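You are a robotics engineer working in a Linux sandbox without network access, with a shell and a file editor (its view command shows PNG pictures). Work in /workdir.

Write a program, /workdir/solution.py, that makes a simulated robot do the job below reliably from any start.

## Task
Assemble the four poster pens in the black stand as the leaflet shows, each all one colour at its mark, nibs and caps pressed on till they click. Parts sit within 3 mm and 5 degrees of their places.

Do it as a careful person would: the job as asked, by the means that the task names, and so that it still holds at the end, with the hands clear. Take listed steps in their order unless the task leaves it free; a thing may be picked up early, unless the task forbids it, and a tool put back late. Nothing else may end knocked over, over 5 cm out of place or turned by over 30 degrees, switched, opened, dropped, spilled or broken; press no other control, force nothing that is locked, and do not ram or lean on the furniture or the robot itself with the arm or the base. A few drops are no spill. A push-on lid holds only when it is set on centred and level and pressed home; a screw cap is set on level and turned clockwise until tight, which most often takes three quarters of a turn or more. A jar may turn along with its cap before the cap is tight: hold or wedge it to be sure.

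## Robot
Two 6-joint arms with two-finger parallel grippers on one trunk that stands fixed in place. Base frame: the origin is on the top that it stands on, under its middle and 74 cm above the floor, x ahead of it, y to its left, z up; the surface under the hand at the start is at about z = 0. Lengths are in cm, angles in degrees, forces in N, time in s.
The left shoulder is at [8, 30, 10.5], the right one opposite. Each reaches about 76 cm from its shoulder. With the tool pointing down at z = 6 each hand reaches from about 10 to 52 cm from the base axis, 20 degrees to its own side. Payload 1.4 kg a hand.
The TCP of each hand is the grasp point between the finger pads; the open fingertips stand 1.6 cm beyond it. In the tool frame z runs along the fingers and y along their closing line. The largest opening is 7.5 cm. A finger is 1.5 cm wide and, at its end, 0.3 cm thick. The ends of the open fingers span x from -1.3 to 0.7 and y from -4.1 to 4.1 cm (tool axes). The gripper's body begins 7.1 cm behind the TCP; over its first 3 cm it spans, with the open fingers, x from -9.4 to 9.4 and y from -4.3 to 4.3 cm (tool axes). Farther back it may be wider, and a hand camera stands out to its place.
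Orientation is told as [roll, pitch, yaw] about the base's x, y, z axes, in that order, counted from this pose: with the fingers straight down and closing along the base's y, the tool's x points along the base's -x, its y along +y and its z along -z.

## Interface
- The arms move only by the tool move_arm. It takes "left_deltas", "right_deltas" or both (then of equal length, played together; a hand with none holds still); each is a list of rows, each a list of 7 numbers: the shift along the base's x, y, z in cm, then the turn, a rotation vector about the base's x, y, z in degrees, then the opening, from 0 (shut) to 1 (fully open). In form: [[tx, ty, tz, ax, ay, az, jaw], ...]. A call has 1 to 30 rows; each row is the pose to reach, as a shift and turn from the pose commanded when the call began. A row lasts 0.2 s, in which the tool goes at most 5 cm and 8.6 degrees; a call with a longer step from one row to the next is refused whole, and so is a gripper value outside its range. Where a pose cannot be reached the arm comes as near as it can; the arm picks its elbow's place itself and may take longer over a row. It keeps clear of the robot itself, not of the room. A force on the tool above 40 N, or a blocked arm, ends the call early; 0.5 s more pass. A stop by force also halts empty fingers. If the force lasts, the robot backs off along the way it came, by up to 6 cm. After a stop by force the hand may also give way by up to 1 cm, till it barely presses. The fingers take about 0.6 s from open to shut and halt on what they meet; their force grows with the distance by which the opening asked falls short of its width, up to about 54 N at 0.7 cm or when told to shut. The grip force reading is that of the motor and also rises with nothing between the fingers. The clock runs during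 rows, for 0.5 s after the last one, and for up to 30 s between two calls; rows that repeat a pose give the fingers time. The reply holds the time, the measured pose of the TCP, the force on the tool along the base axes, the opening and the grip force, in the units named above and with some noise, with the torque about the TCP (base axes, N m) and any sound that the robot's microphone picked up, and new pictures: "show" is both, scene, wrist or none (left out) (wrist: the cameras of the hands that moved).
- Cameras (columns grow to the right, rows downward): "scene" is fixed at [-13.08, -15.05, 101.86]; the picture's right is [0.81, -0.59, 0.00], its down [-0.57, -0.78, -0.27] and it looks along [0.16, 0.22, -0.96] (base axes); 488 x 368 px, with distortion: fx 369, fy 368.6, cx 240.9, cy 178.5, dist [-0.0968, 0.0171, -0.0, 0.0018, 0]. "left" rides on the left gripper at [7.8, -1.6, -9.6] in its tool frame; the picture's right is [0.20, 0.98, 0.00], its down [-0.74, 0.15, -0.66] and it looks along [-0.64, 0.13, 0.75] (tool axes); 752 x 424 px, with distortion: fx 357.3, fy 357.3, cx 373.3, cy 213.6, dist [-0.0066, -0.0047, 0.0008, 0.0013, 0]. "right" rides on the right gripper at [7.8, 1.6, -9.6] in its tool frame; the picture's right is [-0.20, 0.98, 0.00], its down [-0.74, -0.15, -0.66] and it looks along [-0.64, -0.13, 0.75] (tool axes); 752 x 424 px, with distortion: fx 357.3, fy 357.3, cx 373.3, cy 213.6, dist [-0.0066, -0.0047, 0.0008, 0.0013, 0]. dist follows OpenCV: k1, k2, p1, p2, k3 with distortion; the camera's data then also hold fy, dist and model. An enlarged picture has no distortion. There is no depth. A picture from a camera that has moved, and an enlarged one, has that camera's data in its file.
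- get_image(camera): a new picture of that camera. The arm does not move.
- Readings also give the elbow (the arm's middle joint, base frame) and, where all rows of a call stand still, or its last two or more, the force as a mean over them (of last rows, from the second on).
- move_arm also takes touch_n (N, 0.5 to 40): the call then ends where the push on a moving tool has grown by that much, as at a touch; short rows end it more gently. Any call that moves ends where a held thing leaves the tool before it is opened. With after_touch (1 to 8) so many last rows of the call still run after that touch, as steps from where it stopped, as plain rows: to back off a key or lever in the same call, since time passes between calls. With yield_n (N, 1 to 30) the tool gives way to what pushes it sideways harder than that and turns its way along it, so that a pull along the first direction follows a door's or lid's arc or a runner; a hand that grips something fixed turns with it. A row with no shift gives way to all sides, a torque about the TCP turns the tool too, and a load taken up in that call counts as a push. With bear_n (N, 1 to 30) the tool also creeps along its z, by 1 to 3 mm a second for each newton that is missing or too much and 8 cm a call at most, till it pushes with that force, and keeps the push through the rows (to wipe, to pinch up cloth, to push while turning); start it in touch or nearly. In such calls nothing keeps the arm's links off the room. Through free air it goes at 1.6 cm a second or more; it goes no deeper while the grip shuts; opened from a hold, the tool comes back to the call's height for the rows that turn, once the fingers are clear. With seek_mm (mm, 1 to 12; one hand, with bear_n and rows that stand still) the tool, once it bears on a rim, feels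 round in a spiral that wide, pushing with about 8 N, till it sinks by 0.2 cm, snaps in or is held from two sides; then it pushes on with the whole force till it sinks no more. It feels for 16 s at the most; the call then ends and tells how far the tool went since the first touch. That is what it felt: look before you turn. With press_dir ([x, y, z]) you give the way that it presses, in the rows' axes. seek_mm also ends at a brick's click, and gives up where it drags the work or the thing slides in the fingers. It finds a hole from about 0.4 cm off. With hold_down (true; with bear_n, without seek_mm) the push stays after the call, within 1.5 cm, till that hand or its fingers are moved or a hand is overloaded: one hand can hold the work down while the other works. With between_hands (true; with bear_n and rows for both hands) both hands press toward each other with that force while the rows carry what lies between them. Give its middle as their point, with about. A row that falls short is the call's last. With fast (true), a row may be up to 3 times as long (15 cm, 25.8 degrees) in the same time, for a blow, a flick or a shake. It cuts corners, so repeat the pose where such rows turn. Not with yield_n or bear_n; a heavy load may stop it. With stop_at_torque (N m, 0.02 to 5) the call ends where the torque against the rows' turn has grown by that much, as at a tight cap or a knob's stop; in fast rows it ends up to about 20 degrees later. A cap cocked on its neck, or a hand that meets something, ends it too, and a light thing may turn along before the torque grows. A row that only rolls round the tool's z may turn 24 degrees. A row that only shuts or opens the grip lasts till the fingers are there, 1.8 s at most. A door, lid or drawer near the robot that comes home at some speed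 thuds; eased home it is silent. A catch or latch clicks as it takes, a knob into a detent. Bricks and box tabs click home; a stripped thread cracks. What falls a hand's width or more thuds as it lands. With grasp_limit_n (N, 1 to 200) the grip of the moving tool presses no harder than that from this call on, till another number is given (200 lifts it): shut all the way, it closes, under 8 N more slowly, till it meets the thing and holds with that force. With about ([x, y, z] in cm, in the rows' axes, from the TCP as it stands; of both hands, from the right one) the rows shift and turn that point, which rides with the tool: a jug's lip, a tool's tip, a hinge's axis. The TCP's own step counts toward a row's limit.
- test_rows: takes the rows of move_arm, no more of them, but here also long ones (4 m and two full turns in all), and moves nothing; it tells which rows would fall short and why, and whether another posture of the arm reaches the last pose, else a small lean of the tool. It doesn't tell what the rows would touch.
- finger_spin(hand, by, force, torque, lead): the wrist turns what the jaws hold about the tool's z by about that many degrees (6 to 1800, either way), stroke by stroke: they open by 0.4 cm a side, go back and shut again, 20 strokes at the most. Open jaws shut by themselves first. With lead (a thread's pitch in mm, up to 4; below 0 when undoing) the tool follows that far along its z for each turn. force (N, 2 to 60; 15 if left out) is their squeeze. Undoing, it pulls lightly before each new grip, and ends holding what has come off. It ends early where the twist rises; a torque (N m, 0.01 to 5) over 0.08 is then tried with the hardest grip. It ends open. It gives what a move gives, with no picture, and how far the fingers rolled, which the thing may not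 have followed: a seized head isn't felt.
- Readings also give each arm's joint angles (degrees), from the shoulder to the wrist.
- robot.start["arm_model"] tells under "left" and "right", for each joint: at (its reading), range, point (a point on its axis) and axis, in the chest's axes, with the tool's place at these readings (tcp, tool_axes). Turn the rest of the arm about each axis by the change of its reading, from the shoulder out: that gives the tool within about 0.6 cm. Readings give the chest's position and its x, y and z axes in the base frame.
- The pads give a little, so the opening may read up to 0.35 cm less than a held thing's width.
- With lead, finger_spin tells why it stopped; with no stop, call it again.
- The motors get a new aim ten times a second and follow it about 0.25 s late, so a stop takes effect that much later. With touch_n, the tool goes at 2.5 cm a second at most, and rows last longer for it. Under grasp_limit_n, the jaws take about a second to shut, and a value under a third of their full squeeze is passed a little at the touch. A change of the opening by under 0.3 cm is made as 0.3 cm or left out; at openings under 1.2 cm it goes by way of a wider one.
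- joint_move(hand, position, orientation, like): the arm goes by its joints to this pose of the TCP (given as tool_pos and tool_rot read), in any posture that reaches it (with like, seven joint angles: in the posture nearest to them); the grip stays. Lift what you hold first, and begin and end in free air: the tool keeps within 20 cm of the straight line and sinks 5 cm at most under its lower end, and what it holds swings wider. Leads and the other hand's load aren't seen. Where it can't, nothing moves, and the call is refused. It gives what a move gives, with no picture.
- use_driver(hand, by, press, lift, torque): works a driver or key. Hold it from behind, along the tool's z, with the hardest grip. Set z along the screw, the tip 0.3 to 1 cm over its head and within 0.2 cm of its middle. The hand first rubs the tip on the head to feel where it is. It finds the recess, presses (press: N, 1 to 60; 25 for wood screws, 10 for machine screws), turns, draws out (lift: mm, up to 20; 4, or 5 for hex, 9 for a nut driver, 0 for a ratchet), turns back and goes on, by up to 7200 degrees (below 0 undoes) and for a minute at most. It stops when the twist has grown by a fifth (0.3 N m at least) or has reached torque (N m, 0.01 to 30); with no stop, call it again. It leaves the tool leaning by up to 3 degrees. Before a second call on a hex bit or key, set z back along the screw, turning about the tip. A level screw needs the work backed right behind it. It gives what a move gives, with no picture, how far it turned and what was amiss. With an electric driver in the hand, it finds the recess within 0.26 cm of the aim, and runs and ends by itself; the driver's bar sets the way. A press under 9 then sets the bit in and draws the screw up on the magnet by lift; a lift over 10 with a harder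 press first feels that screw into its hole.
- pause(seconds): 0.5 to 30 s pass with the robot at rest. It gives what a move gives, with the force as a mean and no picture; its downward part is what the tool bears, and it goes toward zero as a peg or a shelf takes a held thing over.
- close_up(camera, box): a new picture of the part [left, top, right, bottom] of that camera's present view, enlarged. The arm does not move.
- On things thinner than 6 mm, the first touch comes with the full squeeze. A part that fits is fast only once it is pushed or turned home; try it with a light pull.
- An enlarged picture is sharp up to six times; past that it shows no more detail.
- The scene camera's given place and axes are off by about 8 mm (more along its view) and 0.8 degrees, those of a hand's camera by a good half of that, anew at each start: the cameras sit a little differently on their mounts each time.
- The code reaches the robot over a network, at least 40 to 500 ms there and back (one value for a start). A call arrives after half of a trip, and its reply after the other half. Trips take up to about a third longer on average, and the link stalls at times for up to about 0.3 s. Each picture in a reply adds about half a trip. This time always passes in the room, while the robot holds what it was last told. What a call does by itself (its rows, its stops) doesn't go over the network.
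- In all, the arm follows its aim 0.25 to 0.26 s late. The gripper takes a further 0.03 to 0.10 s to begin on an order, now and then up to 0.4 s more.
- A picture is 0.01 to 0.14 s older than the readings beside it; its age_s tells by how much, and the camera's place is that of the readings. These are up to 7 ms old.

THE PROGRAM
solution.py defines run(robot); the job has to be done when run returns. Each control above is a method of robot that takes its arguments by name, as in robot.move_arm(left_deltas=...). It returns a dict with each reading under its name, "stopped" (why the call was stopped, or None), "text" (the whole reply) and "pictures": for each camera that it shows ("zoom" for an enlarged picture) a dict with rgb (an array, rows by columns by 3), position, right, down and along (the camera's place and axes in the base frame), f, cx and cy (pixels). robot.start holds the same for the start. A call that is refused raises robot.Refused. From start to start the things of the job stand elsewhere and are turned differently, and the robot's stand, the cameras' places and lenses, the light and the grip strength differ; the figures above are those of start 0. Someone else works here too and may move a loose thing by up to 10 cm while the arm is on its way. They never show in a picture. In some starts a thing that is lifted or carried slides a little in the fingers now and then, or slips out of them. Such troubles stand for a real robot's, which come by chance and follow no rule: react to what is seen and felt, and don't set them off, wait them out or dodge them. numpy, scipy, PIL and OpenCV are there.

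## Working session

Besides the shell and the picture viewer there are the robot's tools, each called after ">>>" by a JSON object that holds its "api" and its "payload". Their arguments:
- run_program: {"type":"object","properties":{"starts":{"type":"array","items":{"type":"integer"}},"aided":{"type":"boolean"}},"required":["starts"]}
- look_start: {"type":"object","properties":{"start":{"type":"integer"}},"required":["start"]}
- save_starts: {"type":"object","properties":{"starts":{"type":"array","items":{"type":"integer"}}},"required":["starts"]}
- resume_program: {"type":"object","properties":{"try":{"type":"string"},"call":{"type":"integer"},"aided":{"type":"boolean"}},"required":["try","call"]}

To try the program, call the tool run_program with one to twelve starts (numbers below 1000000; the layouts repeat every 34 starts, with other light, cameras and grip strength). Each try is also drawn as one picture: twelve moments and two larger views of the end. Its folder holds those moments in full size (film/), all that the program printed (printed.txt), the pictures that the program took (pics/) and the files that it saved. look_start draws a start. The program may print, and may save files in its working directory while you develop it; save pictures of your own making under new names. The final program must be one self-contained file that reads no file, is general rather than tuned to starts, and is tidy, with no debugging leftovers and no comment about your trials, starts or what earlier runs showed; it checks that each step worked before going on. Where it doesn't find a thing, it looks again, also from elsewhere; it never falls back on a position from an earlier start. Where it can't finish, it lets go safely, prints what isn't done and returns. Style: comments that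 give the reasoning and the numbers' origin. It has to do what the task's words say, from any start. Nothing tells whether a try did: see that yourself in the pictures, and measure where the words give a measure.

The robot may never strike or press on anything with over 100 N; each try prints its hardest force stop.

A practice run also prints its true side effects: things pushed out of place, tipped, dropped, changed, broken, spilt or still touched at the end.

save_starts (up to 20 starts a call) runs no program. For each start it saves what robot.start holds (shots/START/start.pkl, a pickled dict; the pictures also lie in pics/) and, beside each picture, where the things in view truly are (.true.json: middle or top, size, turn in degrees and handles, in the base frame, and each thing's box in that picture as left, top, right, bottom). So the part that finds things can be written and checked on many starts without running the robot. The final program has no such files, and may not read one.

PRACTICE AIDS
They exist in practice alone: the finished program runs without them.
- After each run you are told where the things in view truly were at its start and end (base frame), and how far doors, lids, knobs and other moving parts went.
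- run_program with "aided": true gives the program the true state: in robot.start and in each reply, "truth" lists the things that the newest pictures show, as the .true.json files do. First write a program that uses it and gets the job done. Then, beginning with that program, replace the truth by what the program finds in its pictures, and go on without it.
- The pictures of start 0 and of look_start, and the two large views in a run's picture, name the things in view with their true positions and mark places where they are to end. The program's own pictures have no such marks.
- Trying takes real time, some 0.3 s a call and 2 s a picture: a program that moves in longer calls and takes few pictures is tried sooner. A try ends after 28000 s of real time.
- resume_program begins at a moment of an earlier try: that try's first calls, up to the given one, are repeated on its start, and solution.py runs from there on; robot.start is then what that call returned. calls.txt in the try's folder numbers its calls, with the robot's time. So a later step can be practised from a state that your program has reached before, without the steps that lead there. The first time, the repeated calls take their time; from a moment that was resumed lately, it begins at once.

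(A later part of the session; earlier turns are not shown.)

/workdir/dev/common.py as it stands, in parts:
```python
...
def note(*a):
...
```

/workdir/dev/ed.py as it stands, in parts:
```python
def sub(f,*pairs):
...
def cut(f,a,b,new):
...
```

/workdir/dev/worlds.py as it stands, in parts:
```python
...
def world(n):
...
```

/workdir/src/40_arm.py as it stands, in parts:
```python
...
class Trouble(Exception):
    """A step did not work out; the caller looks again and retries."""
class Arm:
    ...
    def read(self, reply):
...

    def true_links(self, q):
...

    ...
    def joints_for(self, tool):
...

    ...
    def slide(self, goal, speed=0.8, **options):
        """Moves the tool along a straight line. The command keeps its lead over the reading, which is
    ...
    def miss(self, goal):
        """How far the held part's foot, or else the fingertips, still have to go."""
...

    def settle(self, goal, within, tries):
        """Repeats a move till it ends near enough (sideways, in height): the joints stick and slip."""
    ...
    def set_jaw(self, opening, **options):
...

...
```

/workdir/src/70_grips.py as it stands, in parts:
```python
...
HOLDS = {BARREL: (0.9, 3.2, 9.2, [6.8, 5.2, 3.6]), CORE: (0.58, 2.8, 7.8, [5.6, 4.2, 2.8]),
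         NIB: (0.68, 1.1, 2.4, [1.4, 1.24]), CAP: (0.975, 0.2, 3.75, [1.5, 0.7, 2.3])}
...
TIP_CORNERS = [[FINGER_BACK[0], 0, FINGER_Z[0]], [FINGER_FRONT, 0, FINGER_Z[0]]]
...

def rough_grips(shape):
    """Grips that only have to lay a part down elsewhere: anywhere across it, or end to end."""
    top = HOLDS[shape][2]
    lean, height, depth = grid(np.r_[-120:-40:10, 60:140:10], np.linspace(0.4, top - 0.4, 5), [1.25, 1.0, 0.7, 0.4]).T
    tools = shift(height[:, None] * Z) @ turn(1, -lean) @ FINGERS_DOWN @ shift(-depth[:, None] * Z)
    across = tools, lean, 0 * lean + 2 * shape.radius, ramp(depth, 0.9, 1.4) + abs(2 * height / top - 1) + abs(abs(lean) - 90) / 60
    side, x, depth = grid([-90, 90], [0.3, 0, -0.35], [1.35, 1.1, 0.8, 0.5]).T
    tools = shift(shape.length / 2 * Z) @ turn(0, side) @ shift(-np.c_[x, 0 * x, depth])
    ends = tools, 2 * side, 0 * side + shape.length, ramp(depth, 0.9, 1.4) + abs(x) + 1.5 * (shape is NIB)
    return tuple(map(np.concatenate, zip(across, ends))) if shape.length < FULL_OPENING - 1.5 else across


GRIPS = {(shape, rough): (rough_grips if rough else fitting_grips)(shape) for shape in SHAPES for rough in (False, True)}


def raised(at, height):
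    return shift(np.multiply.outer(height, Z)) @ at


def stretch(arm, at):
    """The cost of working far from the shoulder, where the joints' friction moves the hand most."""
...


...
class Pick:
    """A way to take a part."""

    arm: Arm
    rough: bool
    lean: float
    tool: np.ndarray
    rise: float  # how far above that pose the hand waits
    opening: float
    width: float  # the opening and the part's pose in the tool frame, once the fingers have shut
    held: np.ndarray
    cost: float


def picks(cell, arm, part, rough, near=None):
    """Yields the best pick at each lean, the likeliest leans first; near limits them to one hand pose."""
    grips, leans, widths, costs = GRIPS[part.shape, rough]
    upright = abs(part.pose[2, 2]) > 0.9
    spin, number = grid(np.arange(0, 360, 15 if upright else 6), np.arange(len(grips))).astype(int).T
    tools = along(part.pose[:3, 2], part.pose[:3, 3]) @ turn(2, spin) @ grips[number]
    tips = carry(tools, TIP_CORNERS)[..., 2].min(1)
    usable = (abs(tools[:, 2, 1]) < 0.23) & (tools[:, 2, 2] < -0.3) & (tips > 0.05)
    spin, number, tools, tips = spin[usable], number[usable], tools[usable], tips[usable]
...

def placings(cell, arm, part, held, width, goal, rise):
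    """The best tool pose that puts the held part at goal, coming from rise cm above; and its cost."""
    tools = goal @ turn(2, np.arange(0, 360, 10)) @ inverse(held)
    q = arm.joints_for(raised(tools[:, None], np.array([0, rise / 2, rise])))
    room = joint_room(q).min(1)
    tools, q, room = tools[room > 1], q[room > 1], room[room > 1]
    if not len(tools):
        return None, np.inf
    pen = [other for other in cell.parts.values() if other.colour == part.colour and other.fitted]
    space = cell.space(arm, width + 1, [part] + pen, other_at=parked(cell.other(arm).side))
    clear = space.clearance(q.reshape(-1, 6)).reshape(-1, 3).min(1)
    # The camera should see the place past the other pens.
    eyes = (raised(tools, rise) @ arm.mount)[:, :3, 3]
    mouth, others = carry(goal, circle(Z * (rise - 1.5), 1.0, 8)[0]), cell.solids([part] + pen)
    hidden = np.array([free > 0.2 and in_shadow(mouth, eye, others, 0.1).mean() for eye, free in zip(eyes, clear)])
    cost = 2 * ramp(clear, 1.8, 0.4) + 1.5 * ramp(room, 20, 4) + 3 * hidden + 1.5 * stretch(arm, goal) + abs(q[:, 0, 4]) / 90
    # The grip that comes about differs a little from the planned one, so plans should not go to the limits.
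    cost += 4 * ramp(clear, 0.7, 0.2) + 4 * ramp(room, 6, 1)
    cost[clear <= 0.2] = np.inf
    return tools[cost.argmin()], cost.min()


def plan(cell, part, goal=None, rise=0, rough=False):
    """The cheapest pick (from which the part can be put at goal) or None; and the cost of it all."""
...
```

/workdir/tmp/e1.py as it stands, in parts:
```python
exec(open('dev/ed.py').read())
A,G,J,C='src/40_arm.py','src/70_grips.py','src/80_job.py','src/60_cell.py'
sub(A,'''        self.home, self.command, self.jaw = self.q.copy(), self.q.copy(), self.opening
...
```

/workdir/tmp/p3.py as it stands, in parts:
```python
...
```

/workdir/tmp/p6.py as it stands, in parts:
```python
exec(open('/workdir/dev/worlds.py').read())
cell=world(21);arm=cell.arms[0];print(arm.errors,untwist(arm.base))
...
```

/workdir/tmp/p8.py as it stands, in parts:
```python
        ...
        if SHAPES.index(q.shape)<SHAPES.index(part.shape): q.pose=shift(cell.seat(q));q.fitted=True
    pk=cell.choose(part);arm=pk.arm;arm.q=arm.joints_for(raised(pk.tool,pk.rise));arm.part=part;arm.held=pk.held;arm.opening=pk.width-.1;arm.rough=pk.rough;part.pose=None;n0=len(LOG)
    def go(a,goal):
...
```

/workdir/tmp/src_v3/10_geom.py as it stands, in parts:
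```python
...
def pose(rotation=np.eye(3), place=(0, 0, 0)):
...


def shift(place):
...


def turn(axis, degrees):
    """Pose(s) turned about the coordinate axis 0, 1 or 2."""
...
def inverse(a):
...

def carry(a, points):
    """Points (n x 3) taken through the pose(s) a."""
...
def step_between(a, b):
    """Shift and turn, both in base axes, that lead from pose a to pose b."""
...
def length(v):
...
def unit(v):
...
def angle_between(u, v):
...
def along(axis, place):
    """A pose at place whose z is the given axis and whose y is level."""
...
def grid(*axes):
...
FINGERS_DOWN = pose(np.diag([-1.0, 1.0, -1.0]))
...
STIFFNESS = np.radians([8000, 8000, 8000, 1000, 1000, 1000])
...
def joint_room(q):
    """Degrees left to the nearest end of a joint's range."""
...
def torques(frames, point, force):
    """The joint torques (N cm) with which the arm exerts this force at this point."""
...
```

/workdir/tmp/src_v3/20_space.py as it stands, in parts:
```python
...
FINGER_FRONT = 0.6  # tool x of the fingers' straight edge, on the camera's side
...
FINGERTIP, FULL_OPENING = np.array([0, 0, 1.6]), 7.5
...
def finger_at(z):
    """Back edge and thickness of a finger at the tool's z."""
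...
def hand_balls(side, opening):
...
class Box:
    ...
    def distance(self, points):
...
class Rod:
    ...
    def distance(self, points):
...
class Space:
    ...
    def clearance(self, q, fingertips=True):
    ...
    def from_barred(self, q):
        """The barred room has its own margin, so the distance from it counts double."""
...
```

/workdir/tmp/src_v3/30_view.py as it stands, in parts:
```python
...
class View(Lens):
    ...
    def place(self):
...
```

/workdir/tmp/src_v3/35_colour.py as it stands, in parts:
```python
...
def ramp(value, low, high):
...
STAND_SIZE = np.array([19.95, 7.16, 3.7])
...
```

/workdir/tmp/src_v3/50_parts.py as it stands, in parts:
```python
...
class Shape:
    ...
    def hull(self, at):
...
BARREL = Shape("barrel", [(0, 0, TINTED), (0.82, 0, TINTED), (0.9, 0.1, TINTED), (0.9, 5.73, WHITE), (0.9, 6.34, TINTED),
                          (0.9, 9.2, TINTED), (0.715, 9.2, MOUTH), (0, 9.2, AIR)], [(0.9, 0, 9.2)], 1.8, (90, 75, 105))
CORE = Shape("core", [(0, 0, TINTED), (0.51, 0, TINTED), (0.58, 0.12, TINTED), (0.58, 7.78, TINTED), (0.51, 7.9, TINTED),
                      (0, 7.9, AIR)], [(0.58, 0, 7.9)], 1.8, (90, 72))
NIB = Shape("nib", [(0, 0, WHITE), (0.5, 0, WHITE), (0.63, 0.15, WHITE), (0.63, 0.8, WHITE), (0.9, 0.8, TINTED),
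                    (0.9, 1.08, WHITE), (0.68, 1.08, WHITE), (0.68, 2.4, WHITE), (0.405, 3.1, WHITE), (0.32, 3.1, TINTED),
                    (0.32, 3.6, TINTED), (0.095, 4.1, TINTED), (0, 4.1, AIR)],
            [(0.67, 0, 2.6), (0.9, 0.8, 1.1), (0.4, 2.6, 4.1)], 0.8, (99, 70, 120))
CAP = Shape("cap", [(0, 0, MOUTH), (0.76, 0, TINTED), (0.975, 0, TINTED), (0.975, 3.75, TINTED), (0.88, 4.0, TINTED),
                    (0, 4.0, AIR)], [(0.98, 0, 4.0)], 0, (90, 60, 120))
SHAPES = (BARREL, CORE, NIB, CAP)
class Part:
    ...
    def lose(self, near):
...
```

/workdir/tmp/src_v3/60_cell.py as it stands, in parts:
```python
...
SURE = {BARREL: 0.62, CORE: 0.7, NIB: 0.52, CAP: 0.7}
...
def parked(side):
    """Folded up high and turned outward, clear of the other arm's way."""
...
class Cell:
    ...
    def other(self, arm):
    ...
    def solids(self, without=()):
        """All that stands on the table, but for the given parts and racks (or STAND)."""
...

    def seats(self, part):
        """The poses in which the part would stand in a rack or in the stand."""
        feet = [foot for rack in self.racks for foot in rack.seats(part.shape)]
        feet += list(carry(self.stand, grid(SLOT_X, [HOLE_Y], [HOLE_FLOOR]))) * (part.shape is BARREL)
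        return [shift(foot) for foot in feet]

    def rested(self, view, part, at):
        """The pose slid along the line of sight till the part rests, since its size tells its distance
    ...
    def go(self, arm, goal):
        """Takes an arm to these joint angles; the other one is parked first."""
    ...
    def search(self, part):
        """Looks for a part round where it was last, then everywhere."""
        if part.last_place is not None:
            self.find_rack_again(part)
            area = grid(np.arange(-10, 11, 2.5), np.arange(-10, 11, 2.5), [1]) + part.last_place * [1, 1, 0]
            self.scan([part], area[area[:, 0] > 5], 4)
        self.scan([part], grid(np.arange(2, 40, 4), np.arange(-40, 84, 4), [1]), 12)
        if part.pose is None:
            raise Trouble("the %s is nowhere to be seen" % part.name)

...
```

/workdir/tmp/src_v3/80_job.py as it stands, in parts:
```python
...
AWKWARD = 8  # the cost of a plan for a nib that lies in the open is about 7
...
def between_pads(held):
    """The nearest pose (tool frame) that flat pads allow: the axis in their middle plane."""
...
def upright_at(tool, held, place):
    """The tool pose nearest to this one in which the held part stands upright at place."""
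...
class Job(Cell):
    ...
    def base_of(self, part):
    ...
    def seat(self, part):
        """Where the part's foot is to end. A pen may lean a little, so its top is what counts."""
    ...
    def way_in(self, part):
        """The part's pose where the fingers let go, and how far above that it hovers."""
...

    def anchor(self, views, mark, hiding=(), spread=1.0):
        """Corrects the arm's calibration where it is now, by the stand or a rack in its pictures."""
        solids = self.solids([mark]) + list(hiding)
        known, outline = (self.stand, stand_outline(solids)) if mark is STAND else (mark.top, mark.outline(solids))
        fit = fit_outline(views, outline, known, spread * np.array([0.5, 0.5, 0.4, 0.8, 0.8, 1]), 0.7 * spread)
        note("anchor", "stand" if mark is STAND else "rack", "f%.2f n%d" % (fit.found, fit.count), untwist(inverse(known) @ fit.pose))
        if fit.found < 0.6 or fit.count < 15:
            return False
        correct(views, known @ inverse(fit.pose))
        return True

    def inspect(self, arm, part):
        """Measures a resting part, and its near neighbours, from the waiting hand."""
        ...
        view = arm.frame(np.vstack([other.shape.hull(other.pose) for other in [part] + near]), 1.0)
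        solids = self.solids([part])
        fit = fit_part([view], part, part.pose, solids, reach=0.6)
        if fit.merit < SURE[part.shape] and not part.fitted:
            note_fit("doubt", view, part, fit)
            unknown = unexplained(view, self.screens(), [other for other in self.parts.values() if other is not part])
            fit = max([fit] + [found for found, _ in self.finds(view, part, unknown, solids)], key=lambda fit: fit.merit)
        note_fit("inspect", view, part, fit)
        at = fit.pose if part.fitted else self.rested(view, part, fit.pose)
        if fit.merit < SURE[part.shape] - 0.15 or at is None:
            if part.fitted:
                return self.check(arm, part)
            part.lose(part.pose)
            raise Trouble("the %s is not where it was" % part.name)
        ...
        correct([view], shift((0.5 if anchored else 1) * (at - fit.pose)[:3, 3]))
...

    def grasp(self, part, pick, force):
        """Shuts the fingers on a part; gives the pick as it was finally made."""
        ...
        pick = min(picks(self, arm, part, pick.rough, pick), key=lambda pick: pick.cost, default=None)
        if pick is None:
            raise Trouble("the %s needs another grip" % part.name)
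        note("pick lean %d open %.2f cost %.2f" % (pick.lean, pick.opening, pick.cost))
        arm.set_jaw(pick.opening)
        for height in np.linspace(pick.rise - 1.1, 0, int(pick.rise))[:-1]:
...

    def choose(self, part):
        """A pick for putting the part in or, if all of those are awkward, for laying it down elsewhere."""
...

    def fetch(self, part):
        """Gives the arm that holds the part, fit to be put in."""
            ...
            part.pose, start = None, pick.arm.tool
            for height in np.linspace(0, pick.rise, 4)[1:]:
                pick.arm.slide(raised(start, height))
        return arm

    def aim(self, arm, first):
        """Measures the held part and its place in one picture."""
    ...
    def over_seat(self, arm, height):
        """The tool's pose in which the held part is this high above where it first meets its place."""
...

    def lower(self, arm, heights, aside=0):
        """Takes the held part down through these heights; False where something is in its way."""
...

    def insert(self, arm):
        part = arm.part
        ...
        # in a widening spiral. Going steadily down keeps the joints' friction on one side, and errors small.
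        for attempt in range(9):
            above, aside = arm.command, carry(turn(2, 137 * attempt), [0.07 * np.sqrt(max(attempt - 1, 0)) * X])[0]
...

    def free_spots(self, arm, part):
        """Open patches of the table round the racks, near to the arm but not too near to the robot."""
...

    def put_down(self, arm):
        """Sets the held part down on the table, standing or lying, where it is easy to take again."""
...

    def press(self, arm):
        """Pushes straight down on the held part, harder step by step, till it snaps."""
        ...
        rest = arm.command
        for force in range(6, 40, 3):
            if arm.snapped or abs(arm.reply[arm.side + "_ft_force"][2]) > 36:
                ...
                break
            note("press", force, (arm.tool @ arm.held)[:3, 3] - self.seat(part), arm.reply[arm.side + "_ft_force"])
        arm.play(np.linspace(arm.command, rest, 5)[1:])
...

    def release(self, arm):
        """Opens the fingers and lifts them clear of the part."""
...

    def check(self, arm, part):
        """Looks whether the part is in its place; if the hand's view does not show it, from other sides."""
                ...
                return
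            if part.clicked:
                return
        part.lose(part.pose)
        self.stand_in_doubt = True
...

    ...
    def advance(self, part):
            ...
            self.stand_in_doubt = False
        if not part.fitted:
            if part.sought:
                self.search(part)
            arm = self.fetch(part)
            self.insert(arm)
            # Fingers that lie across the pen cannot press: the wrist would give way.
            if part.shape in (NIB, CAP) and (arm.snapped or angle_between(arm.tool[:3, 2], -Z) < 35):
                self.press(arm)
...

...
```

```bash
cd /workdir && cat > tmp/e2.py <<'E'
exec(open('dev/ed.py').read())
A,G,J,C='src/40_arm.py','src/70_grips.py','src/80_job.py','src/60_cell.py'
cut(G,'def rough_grips','GRIPS = {','''def rough_grips(shape):
    """Grips that only have to lay a part down elsewhere: across it, aslant, or end to end."""
    top = HOLDS[shape][2]
    leans, heights, depths = np.r_[-120:-40:10, 60:140:10], np.linspace(0.4, top - 0.4, 5), [1.25, 1.0, 0.7, 0.4]
    rows = [grid([0], leans, heights, depths, [0]), grid([-55, -35, 35, 55], leans[::2], heights[1:-1], depths[:3], [0])]
    rows += [grid([-90, 90], [90], [top / 2], [1.35, 1.1, 0.8, 0.5], [0.3, 0, -0.35])] * int(shape.length < FULL_OPENING - 1.5)
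    slant, lean, height, depth, aside = np.vstack(rows).T
    tools = shift(height[:, None] * Z) @ turn(0, slant) @ turn(1, -lean) @ FINGERS_DOWN @ shift(-np.c_[aside, 0 * aside, depth])
    # The fingers have to span all of the part that is between them, or within 2 mm of that.
    skin = np.linspace(shape.rings[:-1], shape.rings[1:], 12).reshape(-1, 3)
    x, y, z = np.moveaxis(carry(inverse(tools), skin), -1, 0)
    between = (x > finger_at(z)[0] - 0.2) & (x < FINGER_FRONT + 0.2) & (z < FINGERTIP[2] + 0.2)
    low, high = np.where(between, y, 9).min(1), np.where(between, y, -9).max(1)
    # A part that is taken aslant swings round as the fingers shut, and may slip away.
    cost = ramp(depth, 0.9, 1.4) + abs(2 * height / top - 1) + abs(abs(lean) - 90) / 60 + abs(aside)
    cost += np.where(abs(slant) < 90, abs(slant) / 16, 1.5 * (shape is NIB))
    return tools @ shift((low + high)[:, None] / 2 * Y), lean, high - low, cost


''')
cut(G,'def picks(','def placings','''def pressing(arm, q, place, force):
    """The joints are springs: with this command they push straight down at place, and not to the side."""
    return q + torques(arm.true_links(q), place, -force * Z) / STIFFNESS


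def cramped(space, q, place):
    """The cost of pressing from postures in which the robot would not take the command for a firm push."""
    command = pressing(space.arm, q, place, 30)
    return 5 * ramp(np.minimum(space.from_barred(command), joint_room(command) / 3 + 1), 0.8, -0.8)


def picks(cell, arm, part, rough, near=None):
    """Yields the best pick for each slope of the fingers, the likeliest first; near limits them to one hand pose."""
    grips, leans, widths, costs = GRIPS[part.shape, rough]
    slopes = np.unique(grips[:, :3, :3].round(3), axis=0, return_inverse=True)[1].ravel()
    upright = abs(part.pose[2, 2]) > 0.9
    spin, number = grid(np.arange(0, 360, 15 if upright else 6), np.arange(len(grips))).astype(int).T
    tools = along(part.pose[:3, 2], part.pose[:3, 3]) @ turn(2, spin) @ grips[number]
    tips = carry(tools, TIP_CORNERS)[..., 2].min(1)
    usable = (abs(tools[:, 2, 1]) < 0.23) & (tools[:, 2, 2] < -0.3) & (tips > 0.05)
    spin, number, tools, tips = spin[usable], number[usable], tools[usable], tips[usable]
    # The hand may sag by a centimetre on arrival; on the way back the part has to leave its hole.
    rise = np.maximum(part.shape.hull(part.pose)[:, 2].max() - tips + 1.5, part.shape.sunk + 1.3)
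    room = np.minimum(joint_room(arm.joints_for(tools)), joint_room(arm.joints_for(raised(tools, rise))))
    cost = costs[number] + ramp(room, 15, 3) + 5 * abs(tools[:, 2, 1]) + stretch(arm, part.pose)
    usable = room > 3
    if near is None:  # a grip that came to nothing is not the first choice again
        cost += sum(1.5 * ramp(length(step_between(old, tools)[:, 3:]), 40, 10) for old in part.tried)
    else:
        apart = length(step_between(near.tool, tools)[:, 3:])
        usable, cost = usable & (apart < 25) & (rough | (abs(leans[number] - near.lean) < 13)), cost + apart / 8
    # The gaps between the part and the two fingers; in a tight spot one or both have to be small.
    gaps = [(0.65, 0.65), (0.35, 0.35)] if upright else list(itertools.product((0.65, 0.35, 0.2, 0.05), repeat=2))
    local = [solid for solid in cell.solids([part]) if solid.distance(part.pose[None, :3, 3])[0] < part.shape.length + 4]
    ends = np.array([ball[:3] for ball in hand_balls(arm.side, 0.001) if ball[2] > -1.5])
    for slope in sorted(set(slopes[number[usable]]), key=lambda slope: cost[usable & (slopes[number] == slope)].min()):
        rows, options = np.flatnonzero(usable & (slopes[number] == slope)), []
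        if upright:  # nothing limits the depth of the grip, so the best few will do
            rows = rows[costs[number[rows]] <= np.sort(np.unique(costs[number[rows]]))[:3][-1]]
        for a, b in gaps:
            beside, openings = tools[rows] @ shift(Y * (a - b) / 2), widths[number[rows]] + a + b
            points = carry(beside, ends + np.sign(ends) * Y * openings[:, None, None] / 2)
            # Raised a little, the fingers' clearance is that to the sides and not that to what is below.
            touch, side = (np.min([solid.distance(points + height * Z).min(1) for solid in local]
                                  + [points[..., 2].min(1) + height], 0) for height in (0, 0.35))
            play = np.minimum(side, min(a, b))
            total = cost[rows] + 4 * ramp(play, 0.35, 0) + 0.5 * ramp(min(a, b), 0.65, 0.05) + 0.3 * ramp(touch, 0.15, 0)
            options += [(total[k], rows[k], openings[k], beside[k]) for k in np.flatnonzero((touch > 0.02) & (side > 0.04))]
        # The hand's body fares much the same in all options with one spin.
        options = list({spin[option[1]]: option for option in sorted(options, key=lambda option: -option[0])}.values())
        if not options:
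            continue
        total, row, opening, tool = map(np.array, zip(*options))
        q = arm.joints_for(np.array([tool, raised(tool, rise[row])]))
        space = cell.space(arm, opening.max(), [part], other_at=parked(cell.other(arm).side))
        body = space.clearance(q.reshape(-1, 6), fingertips=False).reshape(2, -1).min(0)
        total += 2 * ramp(body, 1.5, 0.4) + (cramped(space, q[0], part.pose[:3, 3]) if part.fitted else 0)
        k = np.where(body > 0.4, total, np.inf).argmin()
        row, grip = row[k], number[row[k]]
        if body[k] > 0.4:
            yield Pick(arm, rough, leans[grip], tool[k], rise[row], opening[k], widths[grip],
                       inverse(turn(2, spin[row]) @ grips[grip]), total[k])


''')
sub(G,'''    cost[clear <= 0.2] = np.inf
''','''    cost[clear <= 0.2] = np.inf
    if part.shape in (NIB, CAP) and goal[2, 3] > STAND_SIZE[2] and can_press(tools[0]):
        cost += cramped(space, q[:, 0], goal[:3, 3])
''','''def cramped(''','''def can_press(tool):
    """Fingers that lie across the pen cannot press: the wrist would give way."""
    return angle_between(tool[:3, 2], -Z) < 35


def cramped(''')
E
python3 tmp/e2.py; cat > tmp/y2.py <<'E'
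exec(open('/workdir/dev/worlds.py').read())
C=dict(rn=(NIB,0),yn=(NIB,1),gn=(NIB,2),bn=(NIB,3),rc=(CAP,0),yc=(CAP,1),gc=(CAP,2),bc=(CAP,3),ro=(CORE,0))
for t in sys.argv[1:]:
    n,k=t.split(':');cell=world(int(n));part=cell.parts[C[k]]
    if t=='3:rc': part.pose=along([1,-.05,0],[17.6,9.95,.98])
    for q in cell.parts.values():
        if SHAPES.index(q.shape)<SHAPES.index(part.shape): q.pose=shift(cell.seat(q));q.fitted=True
    t0=time.process_time();pk,c=plan(cell,part,rough=True);print(t,pk and '%s %d slant %d w%.1f o%.1f %.1f'%(pk.arm.side[0],pk.lean,90-angle_between(pk.held[:3,2],Y),pk.width,pk.opening,c),'%.1fs'%(time.process_time()-t0))
E
python3 tmp/y2.py 3:rc 32:rn 27:yn 11:rn 9:gn 14:rn 26:gn 6:rc 21:ro; cat tmp/p6.py
```

```text
3:rc r 90 slant -90 w4.0 o5.3 3.0 5.7s
32:rn r -100 slant -55 w3.1 o4.4 4.3 1.9s
27:yn r -100 slant 55 w2.9 o3.0 9.2 2.7s
11:rn r 90 slant 90 w4.1 o4.5 7.3 1.8s
9:gn l 90 slant -90 w4.1 o4.5 7.0 1.5s
14:rn r 90 slant 90 w4.1 o4.6 6.3 1.5s
26:gn l -100 slant -35 w2.4 o3.7 4.2 1.1s
6:rc r 90 slant 90 w4.0 o5.3 5.6 0.8s
21:ro l -50 slant 0 w1.2 o2.5 1.8 0.1s
exec(open('/workdir/dev/worlds.py').read())
cell=world(21);arm=cell.arms[0];print(arm.errors,untwist(arm.base))
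for shape in SHAPES:
  for c in range(4):
    p=cell.parts[shape,c]
    if c==0:
        goal,rise=cell.way_in(p);print(p.name,p.pose[:3,3],goal[:3,3],rise)
        G,L,W,C=GRIPS[shape,False];row=[]
        for lean in sorted(set(L))[::2]:
          best=None
          for k in np.flatnonzero(L==lean)[np.argsort(C[L==lean])][::3]:
            tools=goal@turn(2,np.arange(0,360,5))@G[k];q=arm.joints_for(raised(tools[:,None],np.array([0,rise/2,rise])));room=joint_room(q).min(1)
            pen=[o for o in cell.parts.values() if o.colour==0 and o.fitted];sp=cell.space(arm,W[k]+1,[p]+pen,other_at=parked('right'))
            ok=room>0
            if not ok.any(): r=(-9+room.max()/100,room.max(),0,0,k,0)
            else:
                g=sp.gaps(q[ok].reshape(-1,6)).reshape(-1,3,2).min(1);j=g.min(1).argmax();r=(g[j].min(),room[ok][j],*g[j],k,q[ok][j,2])
            best=r if best is None or r[0]>best[0] else best
          print('  ',lean,'room %.1f things %.1f barred %.1f'%best[1:4],'cost %.1f'%C[best[4]],np.round(best[5]))
    p.pose=shift(cell.seat(p));p.fitted=True
```

```bash
cd /workdir && cat > tmp/y3.py <<'E'
exec(open('/workdir/dev/worlds.py').read())
cell=world(int(sys.argv[1]));print(cell.stand[:3,3],[cell.seat(cell.parts[BARREL,c]) for c in range(4)])
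c0=int(sys.argv[2])
for shape in SHAPES:
  for c in range(4):
    p=cell.parts[shape,c]
    if c==c0:
      goal,rise0=cell.way_in(p);print(p.name,p.pose[:3,3],goal[:3,3],rise0)
      for arm in cell.arms:
       for rise in (rise0,rise0-1.0)+((2.,) if shape in (NIB,CAP) else ()):
        G,L,W,C=GRIPS[shape,False];row=[]
        for lean in sorted(set(L)):
          best=(-9,0)
          for k in np.flatnonzero(L==lean)[np.argsort(C[L==lean])][::4][:5]:
            tools=goal@turn(2,np.arange(0,360,10))@G[k];q=arm.joints_for(raised(tools[:,None],np.array([0,rise/2,rise])));room=joint_room(q).min(1)
            pen=[o for o in cell.parts.values() if o.colour==c0 and o.fitted];sp=cell.space(arm,W[k]+1,[p]+pen,other_at=parked(cell.other(arm).side))
            ok=room>1
            if ok.any():
                g=sp.gaps(q[ok].reshape(-1,6)).reshape(-1,3,2).min(1);j=np.minimum(g.min(1),room[ok]/4).argmax();best=max(best,(min(g[j].min(),room[ok][j]/4),room[ok][j]))
          if best[0]>.1: row.append('%d:%.1f/%d'%(lean,*best))
        print('   ',arm.side,'%.1f'%rise,' '.join(row))
    p.pose=shift(cell.seat(p));p.fitted=True
E
python3 tmp/y3.py 21 0; python3 tmp/p3.py 21
```

```text
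[22.47 32.27  0.  ] [array([14.96, 32.27,  1.  ]), array([19.95, 32.54,  1.  ]), array([24.94, 32.81,  1.  ]), array([29.94, 33.08,  1.  ])]
red barrel [21.58 53.13  0.6 ] [14.96 32.27  1.  ] 4.5
    left 4.5 -11:0.3/1 -5:0.7/2 1:1.1/4 7:0.9/3 13:0.9/3
    left 3.5 -17:0.5/1 -11:0.9/3 -5:1.2/5 1:1.3/6 7:1.4/5 13:0.9/5
    right 4.5 
    right 3.5 
red core [16.34 58.1   0.6 ] [14.96 32.27  7.7 ] 4.3
    left 4.3 
    left 3.3 
    right 4.3 61:0.2/10 67:0.7/28 73:0.9/20 79:1.0/5 85:1.0/15 91:0.2/39
    right 3.3 61:0.2/15 67:1.2/7 73:0.9/20 79:1.0/7 85:1.0/15 91:0.2/39
red nib [11.4  -0.37  0.52] [14.96 32.27  9.4 ] 2.6
    left 2.6 7:0.4/1 13:0.9/3 19:0.4/1
    left 1.6 1:0.5/1 7:0.9/3 13:1.4/5 19:0.4/3 25:0.2/1 31:0.1/1
    left 2.0 1:0.3/1 7:0.7/2 13:1.2/4 19:0.4/2 25:0.2/1
    right 2.6 67:0.9/8 73:0.9/20 79:1.0/7 85:1.0/15 91:0.5/39
    right 1.6 67:0.9/13 73:0.9/20 79:1.0/7 85:1.0/15 91:0.5/39
    right 2.0 67:0.9/11 73:0.9/20 79:1.0/7 85:1.0/15 91:0.5/39
red cap [21.68 16.01  1.4 ] [14.96 32.27 10.48] 4.8
    left 4.8 
    left 3.8 
    left 2.0 7:0.4/1 13:0.8/3 19:0.5/1 25:0.1/1
    right 4.8 67:0.3/20 73:0.7/15 79:0.7/17 85:0.7/15 91:0.7/14
    right 3.8 67:0.3/23 73:0.7/18 79:0.7/17 85:0.7/15 91:0.7/14
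    right 2.0 67:0.6/2 73:0.7/20 79:0.7/17 85:0.7/15 91:0.7/14
21 12s rcor[0]:- R:l-50 1.5 | rnib[67]:r67 3.7/9.6 R:l-50 1.5 | gnib[100]:- R:l-100 1.8 | rcap[0]:- R:- | gcap[91]:- R:l90 3.2
```

```bash
cd /workdir && cat > tmp/e3.py <<'E'
exec(open('dev/ed.py').read())
A,G,J,C='src/40_arm.py','src/70_grips.py','src/80_job.py','src/60_cell.py'
sub(G,'    rise: float  # how far above that pose the hand waits','    off: np.ndarray  # the shift from that pose to where the hand waits',
'np.r_[-120:-40:10, 60:140:10]','np.r_[-120:-30:10, 50:140:10]','leans[::2]','leans[abs(abs(leans) - 90) % 20 == 0]',
'''def picks(''','''def way_off(arm, part, tools):
    """The shifts that take open fingers clear of a part: up or, if a pen is too tall for that, sideways."""
    # The hand may sag by a centimetre on arrival; and a part that is lifted has to leave its hole.
    above = part.shape.hull(part.pose)[:, 2].max() - carry(tools, TIP_CORNERS)[..., 2].min(-1) + 1.5
    up, aside = np.maximum(above, part.shape.sunk + 1.3)[..., None] * Z, 0.2 * Z - 3 * unit(tools[..., :3, 0] * [1, 1, 0])
    return np.where(part.fitted & (joint_room(arm.joints_for(shift(up) @ tools))[..., None] < 3), aside, up)


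def picks(''')
cut(G,'    tips = carry(tools, TIP_CORNERS)[..., 2].min(1)\n    usable','    usable = room > 3','''    usable = (abs(tools[:, 2, 1]) < 0.23) & (tools[:, 2, 2] < -0.3) & (carry(tools, TIP_CORNERS)[..., 2].min(1) > 0.05)
    spin, number, tools = spin[usable], number[usable], tools[usable]
    off = way_off(arm, part, tools)
    room = np.minimum(joint_room(arm.joints_for(tools)), joint_room(arm.joints_for(shift(off) @ tools)))
    cost = costs[number] + ramp(room, 15, 3) + 5 * abs(tools[:, 2, 1]) + stretch(arm, part.pose) + length(off[:, :2])
''')
sub(G,'''        q = arm.joints_for(np.array([tool, raised(tool, rise[row])]))
''','''        q, waiting = arm.joints_for(tool), arm.joints_for(shift(off[row]) @ tool)
''','''body = space.clearance(q.reshape(-1, 6), fingertips=False).reshape(2, -1).min(0)''','''body = np.minimum(space.clearance(q, fingertips=False), space.clearance(waiting, fingertips=part.fitted))''',
'cramped(space, q[0], part.pose[:3, 3])','cramped(space, q, part.pose[:3, 3])','tool[k], rise[row], opening[k]','tool[k], off[row], opening[k]',
'    usable = room > 3\n','    usable = room > 2\n')
sub(J,'''        at = fit.pose if part.fitted else self.rested(view, part, fit.pose)
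        if fit.merit < SURE[part.shape] - 0.15 or at is None:
            if part.fitted:
                return self.check(arm, part)
''','''        at = fit.pose if part.fitted else self.rested(view, part, fit.pose)
        if fit.merit < SURE[part.shape] - 0.15 or at is None:
            if part.fitted:  # the stand tells where it should be, and the fingers will tell if it is
                return
''','''    def anchor(self''','''    def seats(self, part):
        """A part that got lost may have come to rest in its own place."""
        base = self.base_of(part)
        return super().seats(part) + ([shift(self.seat(part))] if base and base.fitted and part.shape is not CORE else [])

    def anchor(self''')
cut(J,'    def grasp(','    def choose(','''    def reach_for(self, pick):
        """Takes the open fingers round the part; if one lands on something, they try again a little aside."""
        arm = pick.arm
        for aside in (0, 0.15, -0.15, 0.3, -0.3):
            tool, waiting = pick.tool @ shift(aside * Y), arm.command
            for share in np.linspace(1, 0, int(length(pick.off)) + 2)[1:]:
                arm.settle(shift(share * pick.off) @ tool, (0.25, 0.4) if share else (0.18, 0.12), 4)
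                if arm.bearing:
                    break
            if arm.miss(tool)[2] > -0.35:
                return
            note("landed", arm.miss(tool), arm.force)
            arm.play(np.linspace(arm.command, waiting, 5)[1:])
            arm.settle(shift(pick.off) @ tool, (0.4, 0.5), 2)
        raise Trouble("the fingers do not get down")

    def grasp(self, part, pick, force):
        """Shuts the fingers on a part; gives the pick as it was finally made."""
        arm = pick.arm
        part.tried.append(pick.tool)
        self.go(arm, arm.joints_for(shift(pick.off) @ pick.tool))
        arm.set_jaw(pick.opening)
        self.inspect(arm, part)
        again = [new for new in picks(self, arm, part, pick.rough, pick) if angle_between(new.off, pick.off) < 30]
        if not again:
            raise Trouble("the %s needs another grip" % part.name)
        pick = min(again, key=lambda pick: pick.cost)
        note("pick lean %d open %.2f cost %.2f" % (pick.lean, pick.opening, pick.cost))
        arm.set_jaw(pick.opening)
        self.reach_for(pick)
        arm.set_jaw(0, grasp_limit_n=force)
        note("grip", arm.opening, arm.reply[arm.side + "_gripper_force"], arm.miss(pick.tool))
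        # The pads give by up to 0.35 cm; in a rough grip the part may settle in any way.
        least, most = (HOLDS[part.shape][0], pick.width + 0.35) if pick.rough else (pick.width - 0.38, pick.width + 0.15)
        if not least < (width := arm.opening) < most:
            arm.set_jaw(pick.opening)
            self.back_off(arm, part)
            if part.fitted and width < least:
                part.lose(part.pose)
            raise Trouble("the fingers missed the %s" % part.name)
        arm.part, arm.rough = part, pick.rough
        arm.held = pick.held if width > 2 * part.shape.radius + 0.1 and pick.rough else between_pads(inverse(arm.tool) @ part.pose)
        return pick

''')
sub(J,'''        if pick is None:
            raise Trouble("there is no grip for the %s" % part.name)''','''        if pick is None:
            if part.failures % 2:  # its pose may have been misjudged
                part.lose(part.pose)
            raise Trouble("there is no grip for the %s" % part.name)''',
'''            for height in np.linspace(0, pick.rise, 4)[1:]:
                pick.arm.slide(raised(start, height))''','''            for share in (1 / 3, 2 / 3, 1):
                pick.arm.slide(shift(share * pick.off) @ start)''')
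cut(J,'    def lower(','    def insert','''    def enter(self, arm, aside):
        """Lowers the held part by 0.8 cm past the rim of its place; False if that is in its way."""
        return all(arm.settle(shift(aside) @ self.over_seat(arm, height), (np.inf, 0.24), 2) for height in (0.1, -0.2, -0.5, -0.8))

    def sink(self, arm, depth):
        """Lowers the held part on to this depth, and lets its place guide it; False if it sticks."""
        for _ in range(12):
            left = -arm.miss(self.over_seat(arm, -depth))[2]
            if left < 0.24 or arm.bearing:
                break
            arm.slide(upright_at(arm.tool, arm.held, (arm.tool @ arm.held)[:3, 3] - min(left, 0.7) * Z))
        return left < 0.7

    def search_pattern(self, arm):
        """Offsets to try in turn. Seen from the side, a part's distance is known from its size alone: that
        scatters by 0.2 cm, and makes the part go too far by as much. So then the spiral is drawn out."""
        sight = (arm.tool @ arm.held)[:3, 3] - (arm.tool @ arm.mount)[:3, 3]
        side_on, ahead = ramp(angle_between(sight, -Z), 50, 70), unit(sight * [1, 1, 0])
        for attempt in range(12):
            a, b, _ = carry(turn(2, 137 * attempt), [0.07 * np.sqrt(max(attempt - 1, 0)) * X])[0]
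            yield (a + side_on * (1.2 * a - 0.2)) * ahead + b * (1 - 0.5 * side_on) * np.cross(Z, ahead)

''')
cut(J,'        for attempt in range(9):','    def free_spots','''        for attempt, aside in enumerate(self.search_pattern(arm)):
            above = arm.command
            for height in (0.6, 0.35):
                arm.slide(shift(aside) @ self.over_seat(arm, height))
            if attempt % 3 == 0:
                self.aim(arm, False)
            if self.enter(arm, aside) and self.sink(arm, depth):
                part.fitted = True
                note("in", attempt, aside, (arm.tool @ arm.held)[:3, 3] - self.seat(part), arm.force)
                return
            note("blocked")
            arm.play(np.linspace(arm.command, above, 4)[1:])
            arm.slide(self.over_seat(arm, 1.0))
        part.certainty = 0
        raise Trouble("the %s does not go in" % part.name)

''')
cut(J,'    def put_down(','    def press(','''    def ways_down(self, arm, lift):
        """The held part's poses on free spots, standing or lying, that it can get to within lift of.

        Each comes with its cost and the tool's pose."""
        shape = arm.part.shape
        for spot in self.free_spots(arm, arm.part):
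            for tilt, heading in [(0, 0)] * (lift < 1) + [(shape.lying[0], heading) for heading in range(0, 360, 30)]:
                goal = shift(spot) @ turn(2, heading) @ turn(1, tilt) @ shift(-Z * shape.length / 2)
                goal = raised(goal, -shape.hull(goal)[:, 2].min())
                tool, cost = placings(self, arm, arm.part, arm.held, arm.opening, raised(goal, lift), 2.4)
                if cost < np.inf:
                    yield cost, goal, tool

    def put_down(self, arm):
        """Sets the held part down on the table, where it is easy to take again."""
        part, best = arm.part, (np.inf, None, None)
        # The last 0.6 cm are gone by feel; in an awkward grip the part has to fall a little.
        options = next(filter(None, (list(self.ways_down(arm, lift)) for lift in (0.6, 1.1, 1.7, 2.5, 3.5))), [])
        options.sort(key=lambda option: option[0] + self.random.uniform(0, 3) * (option[1][2, 2] < 0.9))
        for count, (cost, goal, tool) in enumerate(options):
            if best[0] < AWKWARD - 3 + count / 3:
                break
            part.pose, part.tried, arm.part = goal, [], None
            best = min(best, (cost / 3 + min(plan(self, part, *self.way_in(part))[1], 30), goal, tool), key=lambda option: option[0])
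            part.pose, arm.part = None, part
        cost, goal, tool = best
        if tool is None:
            raise Trouble("there is no room to put the %s down" % part.name)
        note("put down", part.name, goal[:3, 3], goal[:3, 2], cost, (tool @ arm.held)[2, 3] - goal[2, 3])
        self.go(arm, arm.joints_for(raised(tool, 2.4)))
        for height in (1.5, 0.7, 0.1, -0.3, -0.6, -0.8):
            if not arm.bearing:
                arm.slide(raised(tool, height))
        self.release(arm)
        part.pose, part.moves = goal, part.moves + 1

''')
cut(J,'        for force in range(6, 40, 3):','            note("press"','''        for force in range(6, 50, 3):
            if arm.snapped or arm.force > 35:  # the robot stops at 40 N
                break
            lead = pressing(arm, arm.q, self.seat(part), force) - arm.q
            if not arm.play(np.linspace(arm.command, rest + lead, 3)[1:]):
                break
''')
cut(J,'    def release(','    def check(','''    def back_off(self, arm, part):
        """Takes the open fingers clear of the part, as far as the arm can."""
        start, off = arm.tool, way_off(arm, part, arm.tool)
        for share in (1 / 3, 1, 1):
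            goal = shift(share * off) @ start
            if joint_room(arm.joints_for(goal)) < 0 or length(arm.slide(goal)) < 0.6 and share == 1:
                break

    def release(self, arm):
        part, arm.part = arm.part, None
        part.pose = arm.tool @ arm.held
        arm.play([arm.q + 0.3 * (arm.command - arm.q)], jaw=arm.opening + 1.2)
        self.back_off(arm, part)

''')
sub(J,'''            if part.clicked:
                return
''','''            if part.shape in (NIB, CAP):  # it has snapped, or else the fingers will feel for it
                return
''','''            if part.sought:
                self.search(part)
            arm = self.fetch(part)
            self.insert(arm)
            # Fingers that lie across the pen cannot press: the wrist would give way.
            if part.shape in (NIB, CAP) and (arm.snapped or angle_between(arm.tool[:3, 2], -Z) < 35):''','''            arm = self.fetch(part)
            self.insert(arm)
            if part.shape in (NIB, CAP) and (arm.snapped or can_press(arm.tool)):''',
'''        if not part.fitted:
            arm = self.fetch''','''        if part.sought:
            self.search(part)
            part.fitted = length(part.pose[:3, 3] - self.seat(part)) < 0.8 and part.pose[2, 2] > 0.99
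        if not part.fitted:
            arm = self.fetch''')
sub(C,'''            raise Trouble("the %s is nowhere to be seen" % part.name)''','''            part.failures += 2  # a search takes long
            raise Trouble("the %s is nowhere to be seen" % part.name)''')
E
python3 tmp/e3.py; sed -i 's/raised(pk.tool,pk.rise)/shift(pk.off)@pk.tool/' tmp/p8.py; cat > tmp/y4.py <<'E'
exec(open('/workdir/dev/worlds.py').read())
def d(pk,c): return '-' if pk is None else '%s%d%s %.1f/%.1f'%(pk.arm.side[0],pk.lean,'s'*int(pk.off[2]<1),pk.cost,c)
for n in map(int,sys.argv[1:]):
    cell=world(n);t=time.process_time();row=[]
    for shape in SHAPES:
        left=[cell.parts[shape,c] for c in range(4)];seen=set()
        left.sort(key=lambda p:p.pose[2,2]<.9)
        while left:
            p=left.pop(0);pk,tot=plan(cell,p,*cell.way_in(p))
            if tot>7.5 or (pk and pk.cost>5):
                r=plan(cell,p,rough=True)
                if pk is None and r[0] is None and p not in seen: seen.add(p);left.append(p);continue
                row.append('%s%s[%d]:%s R:%s'%(p.name[0],shape.name[:3],angle_between(p.pose[:3,2],Z),d(pk,tot),d(*r).split('/')[0]))
            p.pose=shift(cell.seat(p));p.fitted=True
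            if shape in (NIB,CAP):
                pk,c=plan(cell,p)
                if c>4.5: row.append('PRESS %s%s %s'%(p.name[0],shape.name[:3],d(pk,c)))
    print(n,'%ds'%(time.process_time()-t),' | '.join(row),flush=True)
E
(python3 tmp/y4.py 21 27 9 18 & python3 tmp/y4.py 2 5 16 33; wait); python3 tmp/p8.py 21:ro 32:rn 14:gc 27:yn
```

```text
21 16s rcor[0]:- R:l50 0.7 | rnib[67]:r67 3.7/9.6 R:l70 1.6 | PRESS rnib l1s 5.8/6.1 | gnib[100]:- R:l-100 1.8 | rcap[0]:- R:l50 0.7 | PRESS rcap l13s 9.1/9.4 | gcap[91]:- R:l90 3.2
2 22s gnib[101]:- R:l-110 1.5 | rcap[88]:- R:l90 2.0
27 24s rnib[100]:r73 4.1/7.7 R:r100 1.3 | ynib[100]:- R:r-90 9.0 | gnib[100]:- R:l90 1.6 | bnib[100]:- R:l90 0.2 | ycap[90]:- R:l90 0.1
5 21s rnib[97]:- R:r110 0.5 | bnib[101]:r85 9.7/11.4 R:l-90 4.9 | ycap[88]:r73 3.6/8.0 R:r90 0.1
16 24s bnib[101]:l-71 8.1/10.0 R:r100 0.4 | rcap[87]:r85 5.8/9.5 R:l-80 0.8
9 35s ynib[67]:l43 6.7/7.5 R:l80 7.0 | gnib[100]:- R:l90 6.7 | bnib[97]:l-65 7.5/9.3 R:l-110 1.4
18 18s ynib[99]:l73 8.5/14.8 R:l100 2.4 | rcap[89]:- R:l90 0.0
from truth 33 red core
33 27s rnib[69]:l-47 6.1/6.9 R:l-60 1.5 | bnib[100]:- R:r-80 0.4 | rcap[90]:- R:r90 2.8
21:ro left True 50.0 | ['-', '-', '-', '-'] red core [27.5 42.   0. ] [0. 0. 1.] 30.13 0.6 way 2 4s
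32:rn right True -110.0 | ['-', '-', '8.80', '6.06', '6.51', '6.06'] red nib [ 22.51 -32.26   1.06] [-0.49  0.86 -0.16] 6.69 0.6 way 2 4s
14:gc right True 120.0 | ['-', '7.39', '4.10'] green cap [ 20.5  -28.81   0.98] [ 0.5  -0.87  0.  ] 4.71 0.6 way 2 3s
27:yn right True -90.0 | ['7.45', '8.39', '-', '9.89', '14.50', '-', '9.95', '7.11'] yellow nib [ 23.52 -10.63   1.06] [-0.99  0.   -0.16] 7.6 0.6 way 4 5s
```

```bash
cd /workdir && cat > tmp/e4.py <<'E'
exec(open('dev/ed.py').read())
A,G,J,C='src/40_arm.py','src/70_grips.py','src/80_job.py','src/60_cell.py'
sub(G,'''    # A part that is taken aslant swings round as the fingers shut, and may slip away.
    cost = ramp(depth, 0.9, 1.4) + abs(2 * height / top - 1) + abs(abs(lean) - 90) / 60 + abs(aside)
''','''    # Down at the table the hand can lean 33 degrees to the side of its rail, and 43 to that of its camera.
    rail = 90 - lean % 180
    cost = abs(rail) / 60 + 2 * ramp(abs(rail + 5), 30, 45) + ramp(depth, 0.9, 1.4) + abs(2 * height / top - 1) + abs(aside)
    # A part that is taken aslant swings round as the fingers shut, and may slip away.
''')
cut(J,'    def ways_down(','        note("put down"','''    def ways_down(self, arm):
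        """Yields poses of the held part on free spots, each with the tool's pose and a cost; easy ones first.

        The last 0.6 cm are gone by feel; from an awkward grip the part has to fall a little."""
        part, shape = arm.part, arm.part.shape
        spots = list(self.free_spots(arm, part))
        for lift in (0.6, 1.1, 1.7, 2.5, 3.5):
            stances = [(0, 0)] * (lift < 1 and shape is not CORE) + [(shape.lying[0], heading) for heading in range(0, 360, 30)]
            options = []
            for spot, (tilt, heading) in itertools.product(spots, stances):
                goal = shift(spot) @ turn(2, heading) @ turn(1, tilt) @ shift(-Z * shape.length / 2)
                goal = raised(goal, -shape.hull(goal)[:, 2].min())
                tool, cost = placings(self, arm, part, arm.held, arm.opening, raised(goal, lift), 2.4)
                options += [(goal, tool, cost / 3 + lift)] * int(cost < np.inf)
            yield from sorted(options, key=lambda option: option[2] + self.random.uniform(0, 1) * (option[0][2, 2] < 0.9))[:25]

    def put_down(self, arm):
        """Sets the held part down on the table, where it is easy to take again."""
        part, best = arm.part, (np.inf, None, None)
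        for count, (goal, tool, cost) in enumerate(self.ways_down(arm)):
            part.pose, part.tried, arm.part = goal, [], None
            best = min(best, (cost + min(plan(self, part, *self.way_in(part))[1], 25), goal, tool), key=lambda option: option[0])
            part.pose, arm.part = None, part
            if best[0] < AWKWARD - 2 + count / 3:
                break
        cost, goal, tool = best
        if tool is None:
            raise Trouble("there is no room to put the %s down" % part.name)
''')
E
python3 tmp/e4.py; python3 tmp/p8.py 21:ro 32:rn 14:gc 27:yn 21:rc 21:gc
```

```text
21:ro left True -50.0 | ['-', '15.50', '9.13', '9.24', '9.37', '-', '9.37', '-', '-', '9.13', '-', '-', '10.13', '-', '9.37', '-', '-', '9.13', '-'] red core [ 24.92 -12.48   0.58] [-0.87  0.5   0.  ] 11.74 1.7 way 6 14s
32:rn right True -110.0 | ['-', '-', '8.80', '6.06', '6.51'] red nib [ 22.51 -32.26   1.06] [-0.49  0.86 -0.16] 7.29 0.6 way 2 5s
14:gc right True 120.0 | ['-', '7.39', '4.10'] green cap [ 20.5  -28.81   0.98] [ 0.5  -0.87  0.  ] 5.31 0.6 way 2 3s
27:yn right True -90.0 | ['7.45', '8.39', '-', '9.89', '14.50', '-', '9.95', '7.11'] yellow nib [ 23.52 -10.63   1.06] [-0.99  0.   -0.16] 8.2 0.6 way 4 6s
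21:rc left True 50.0 | ['-', '-', '-', '-', '8.30', '-', '8.30', '-', '-', '-', '-', '8.30', '-', '-', '-', '-'] red cap [23.5  -9.    0.98] [-1.  0.  0.] 10.82 1.7 way 2 22s
21:gc left True 90.0 | ['-', '10.06', '9.69', '-', '8.82', '5.12'] green cap [23.5  -9.    0.98] [-1.  0.  0.] 6.62 0.6 way 2 10s
```

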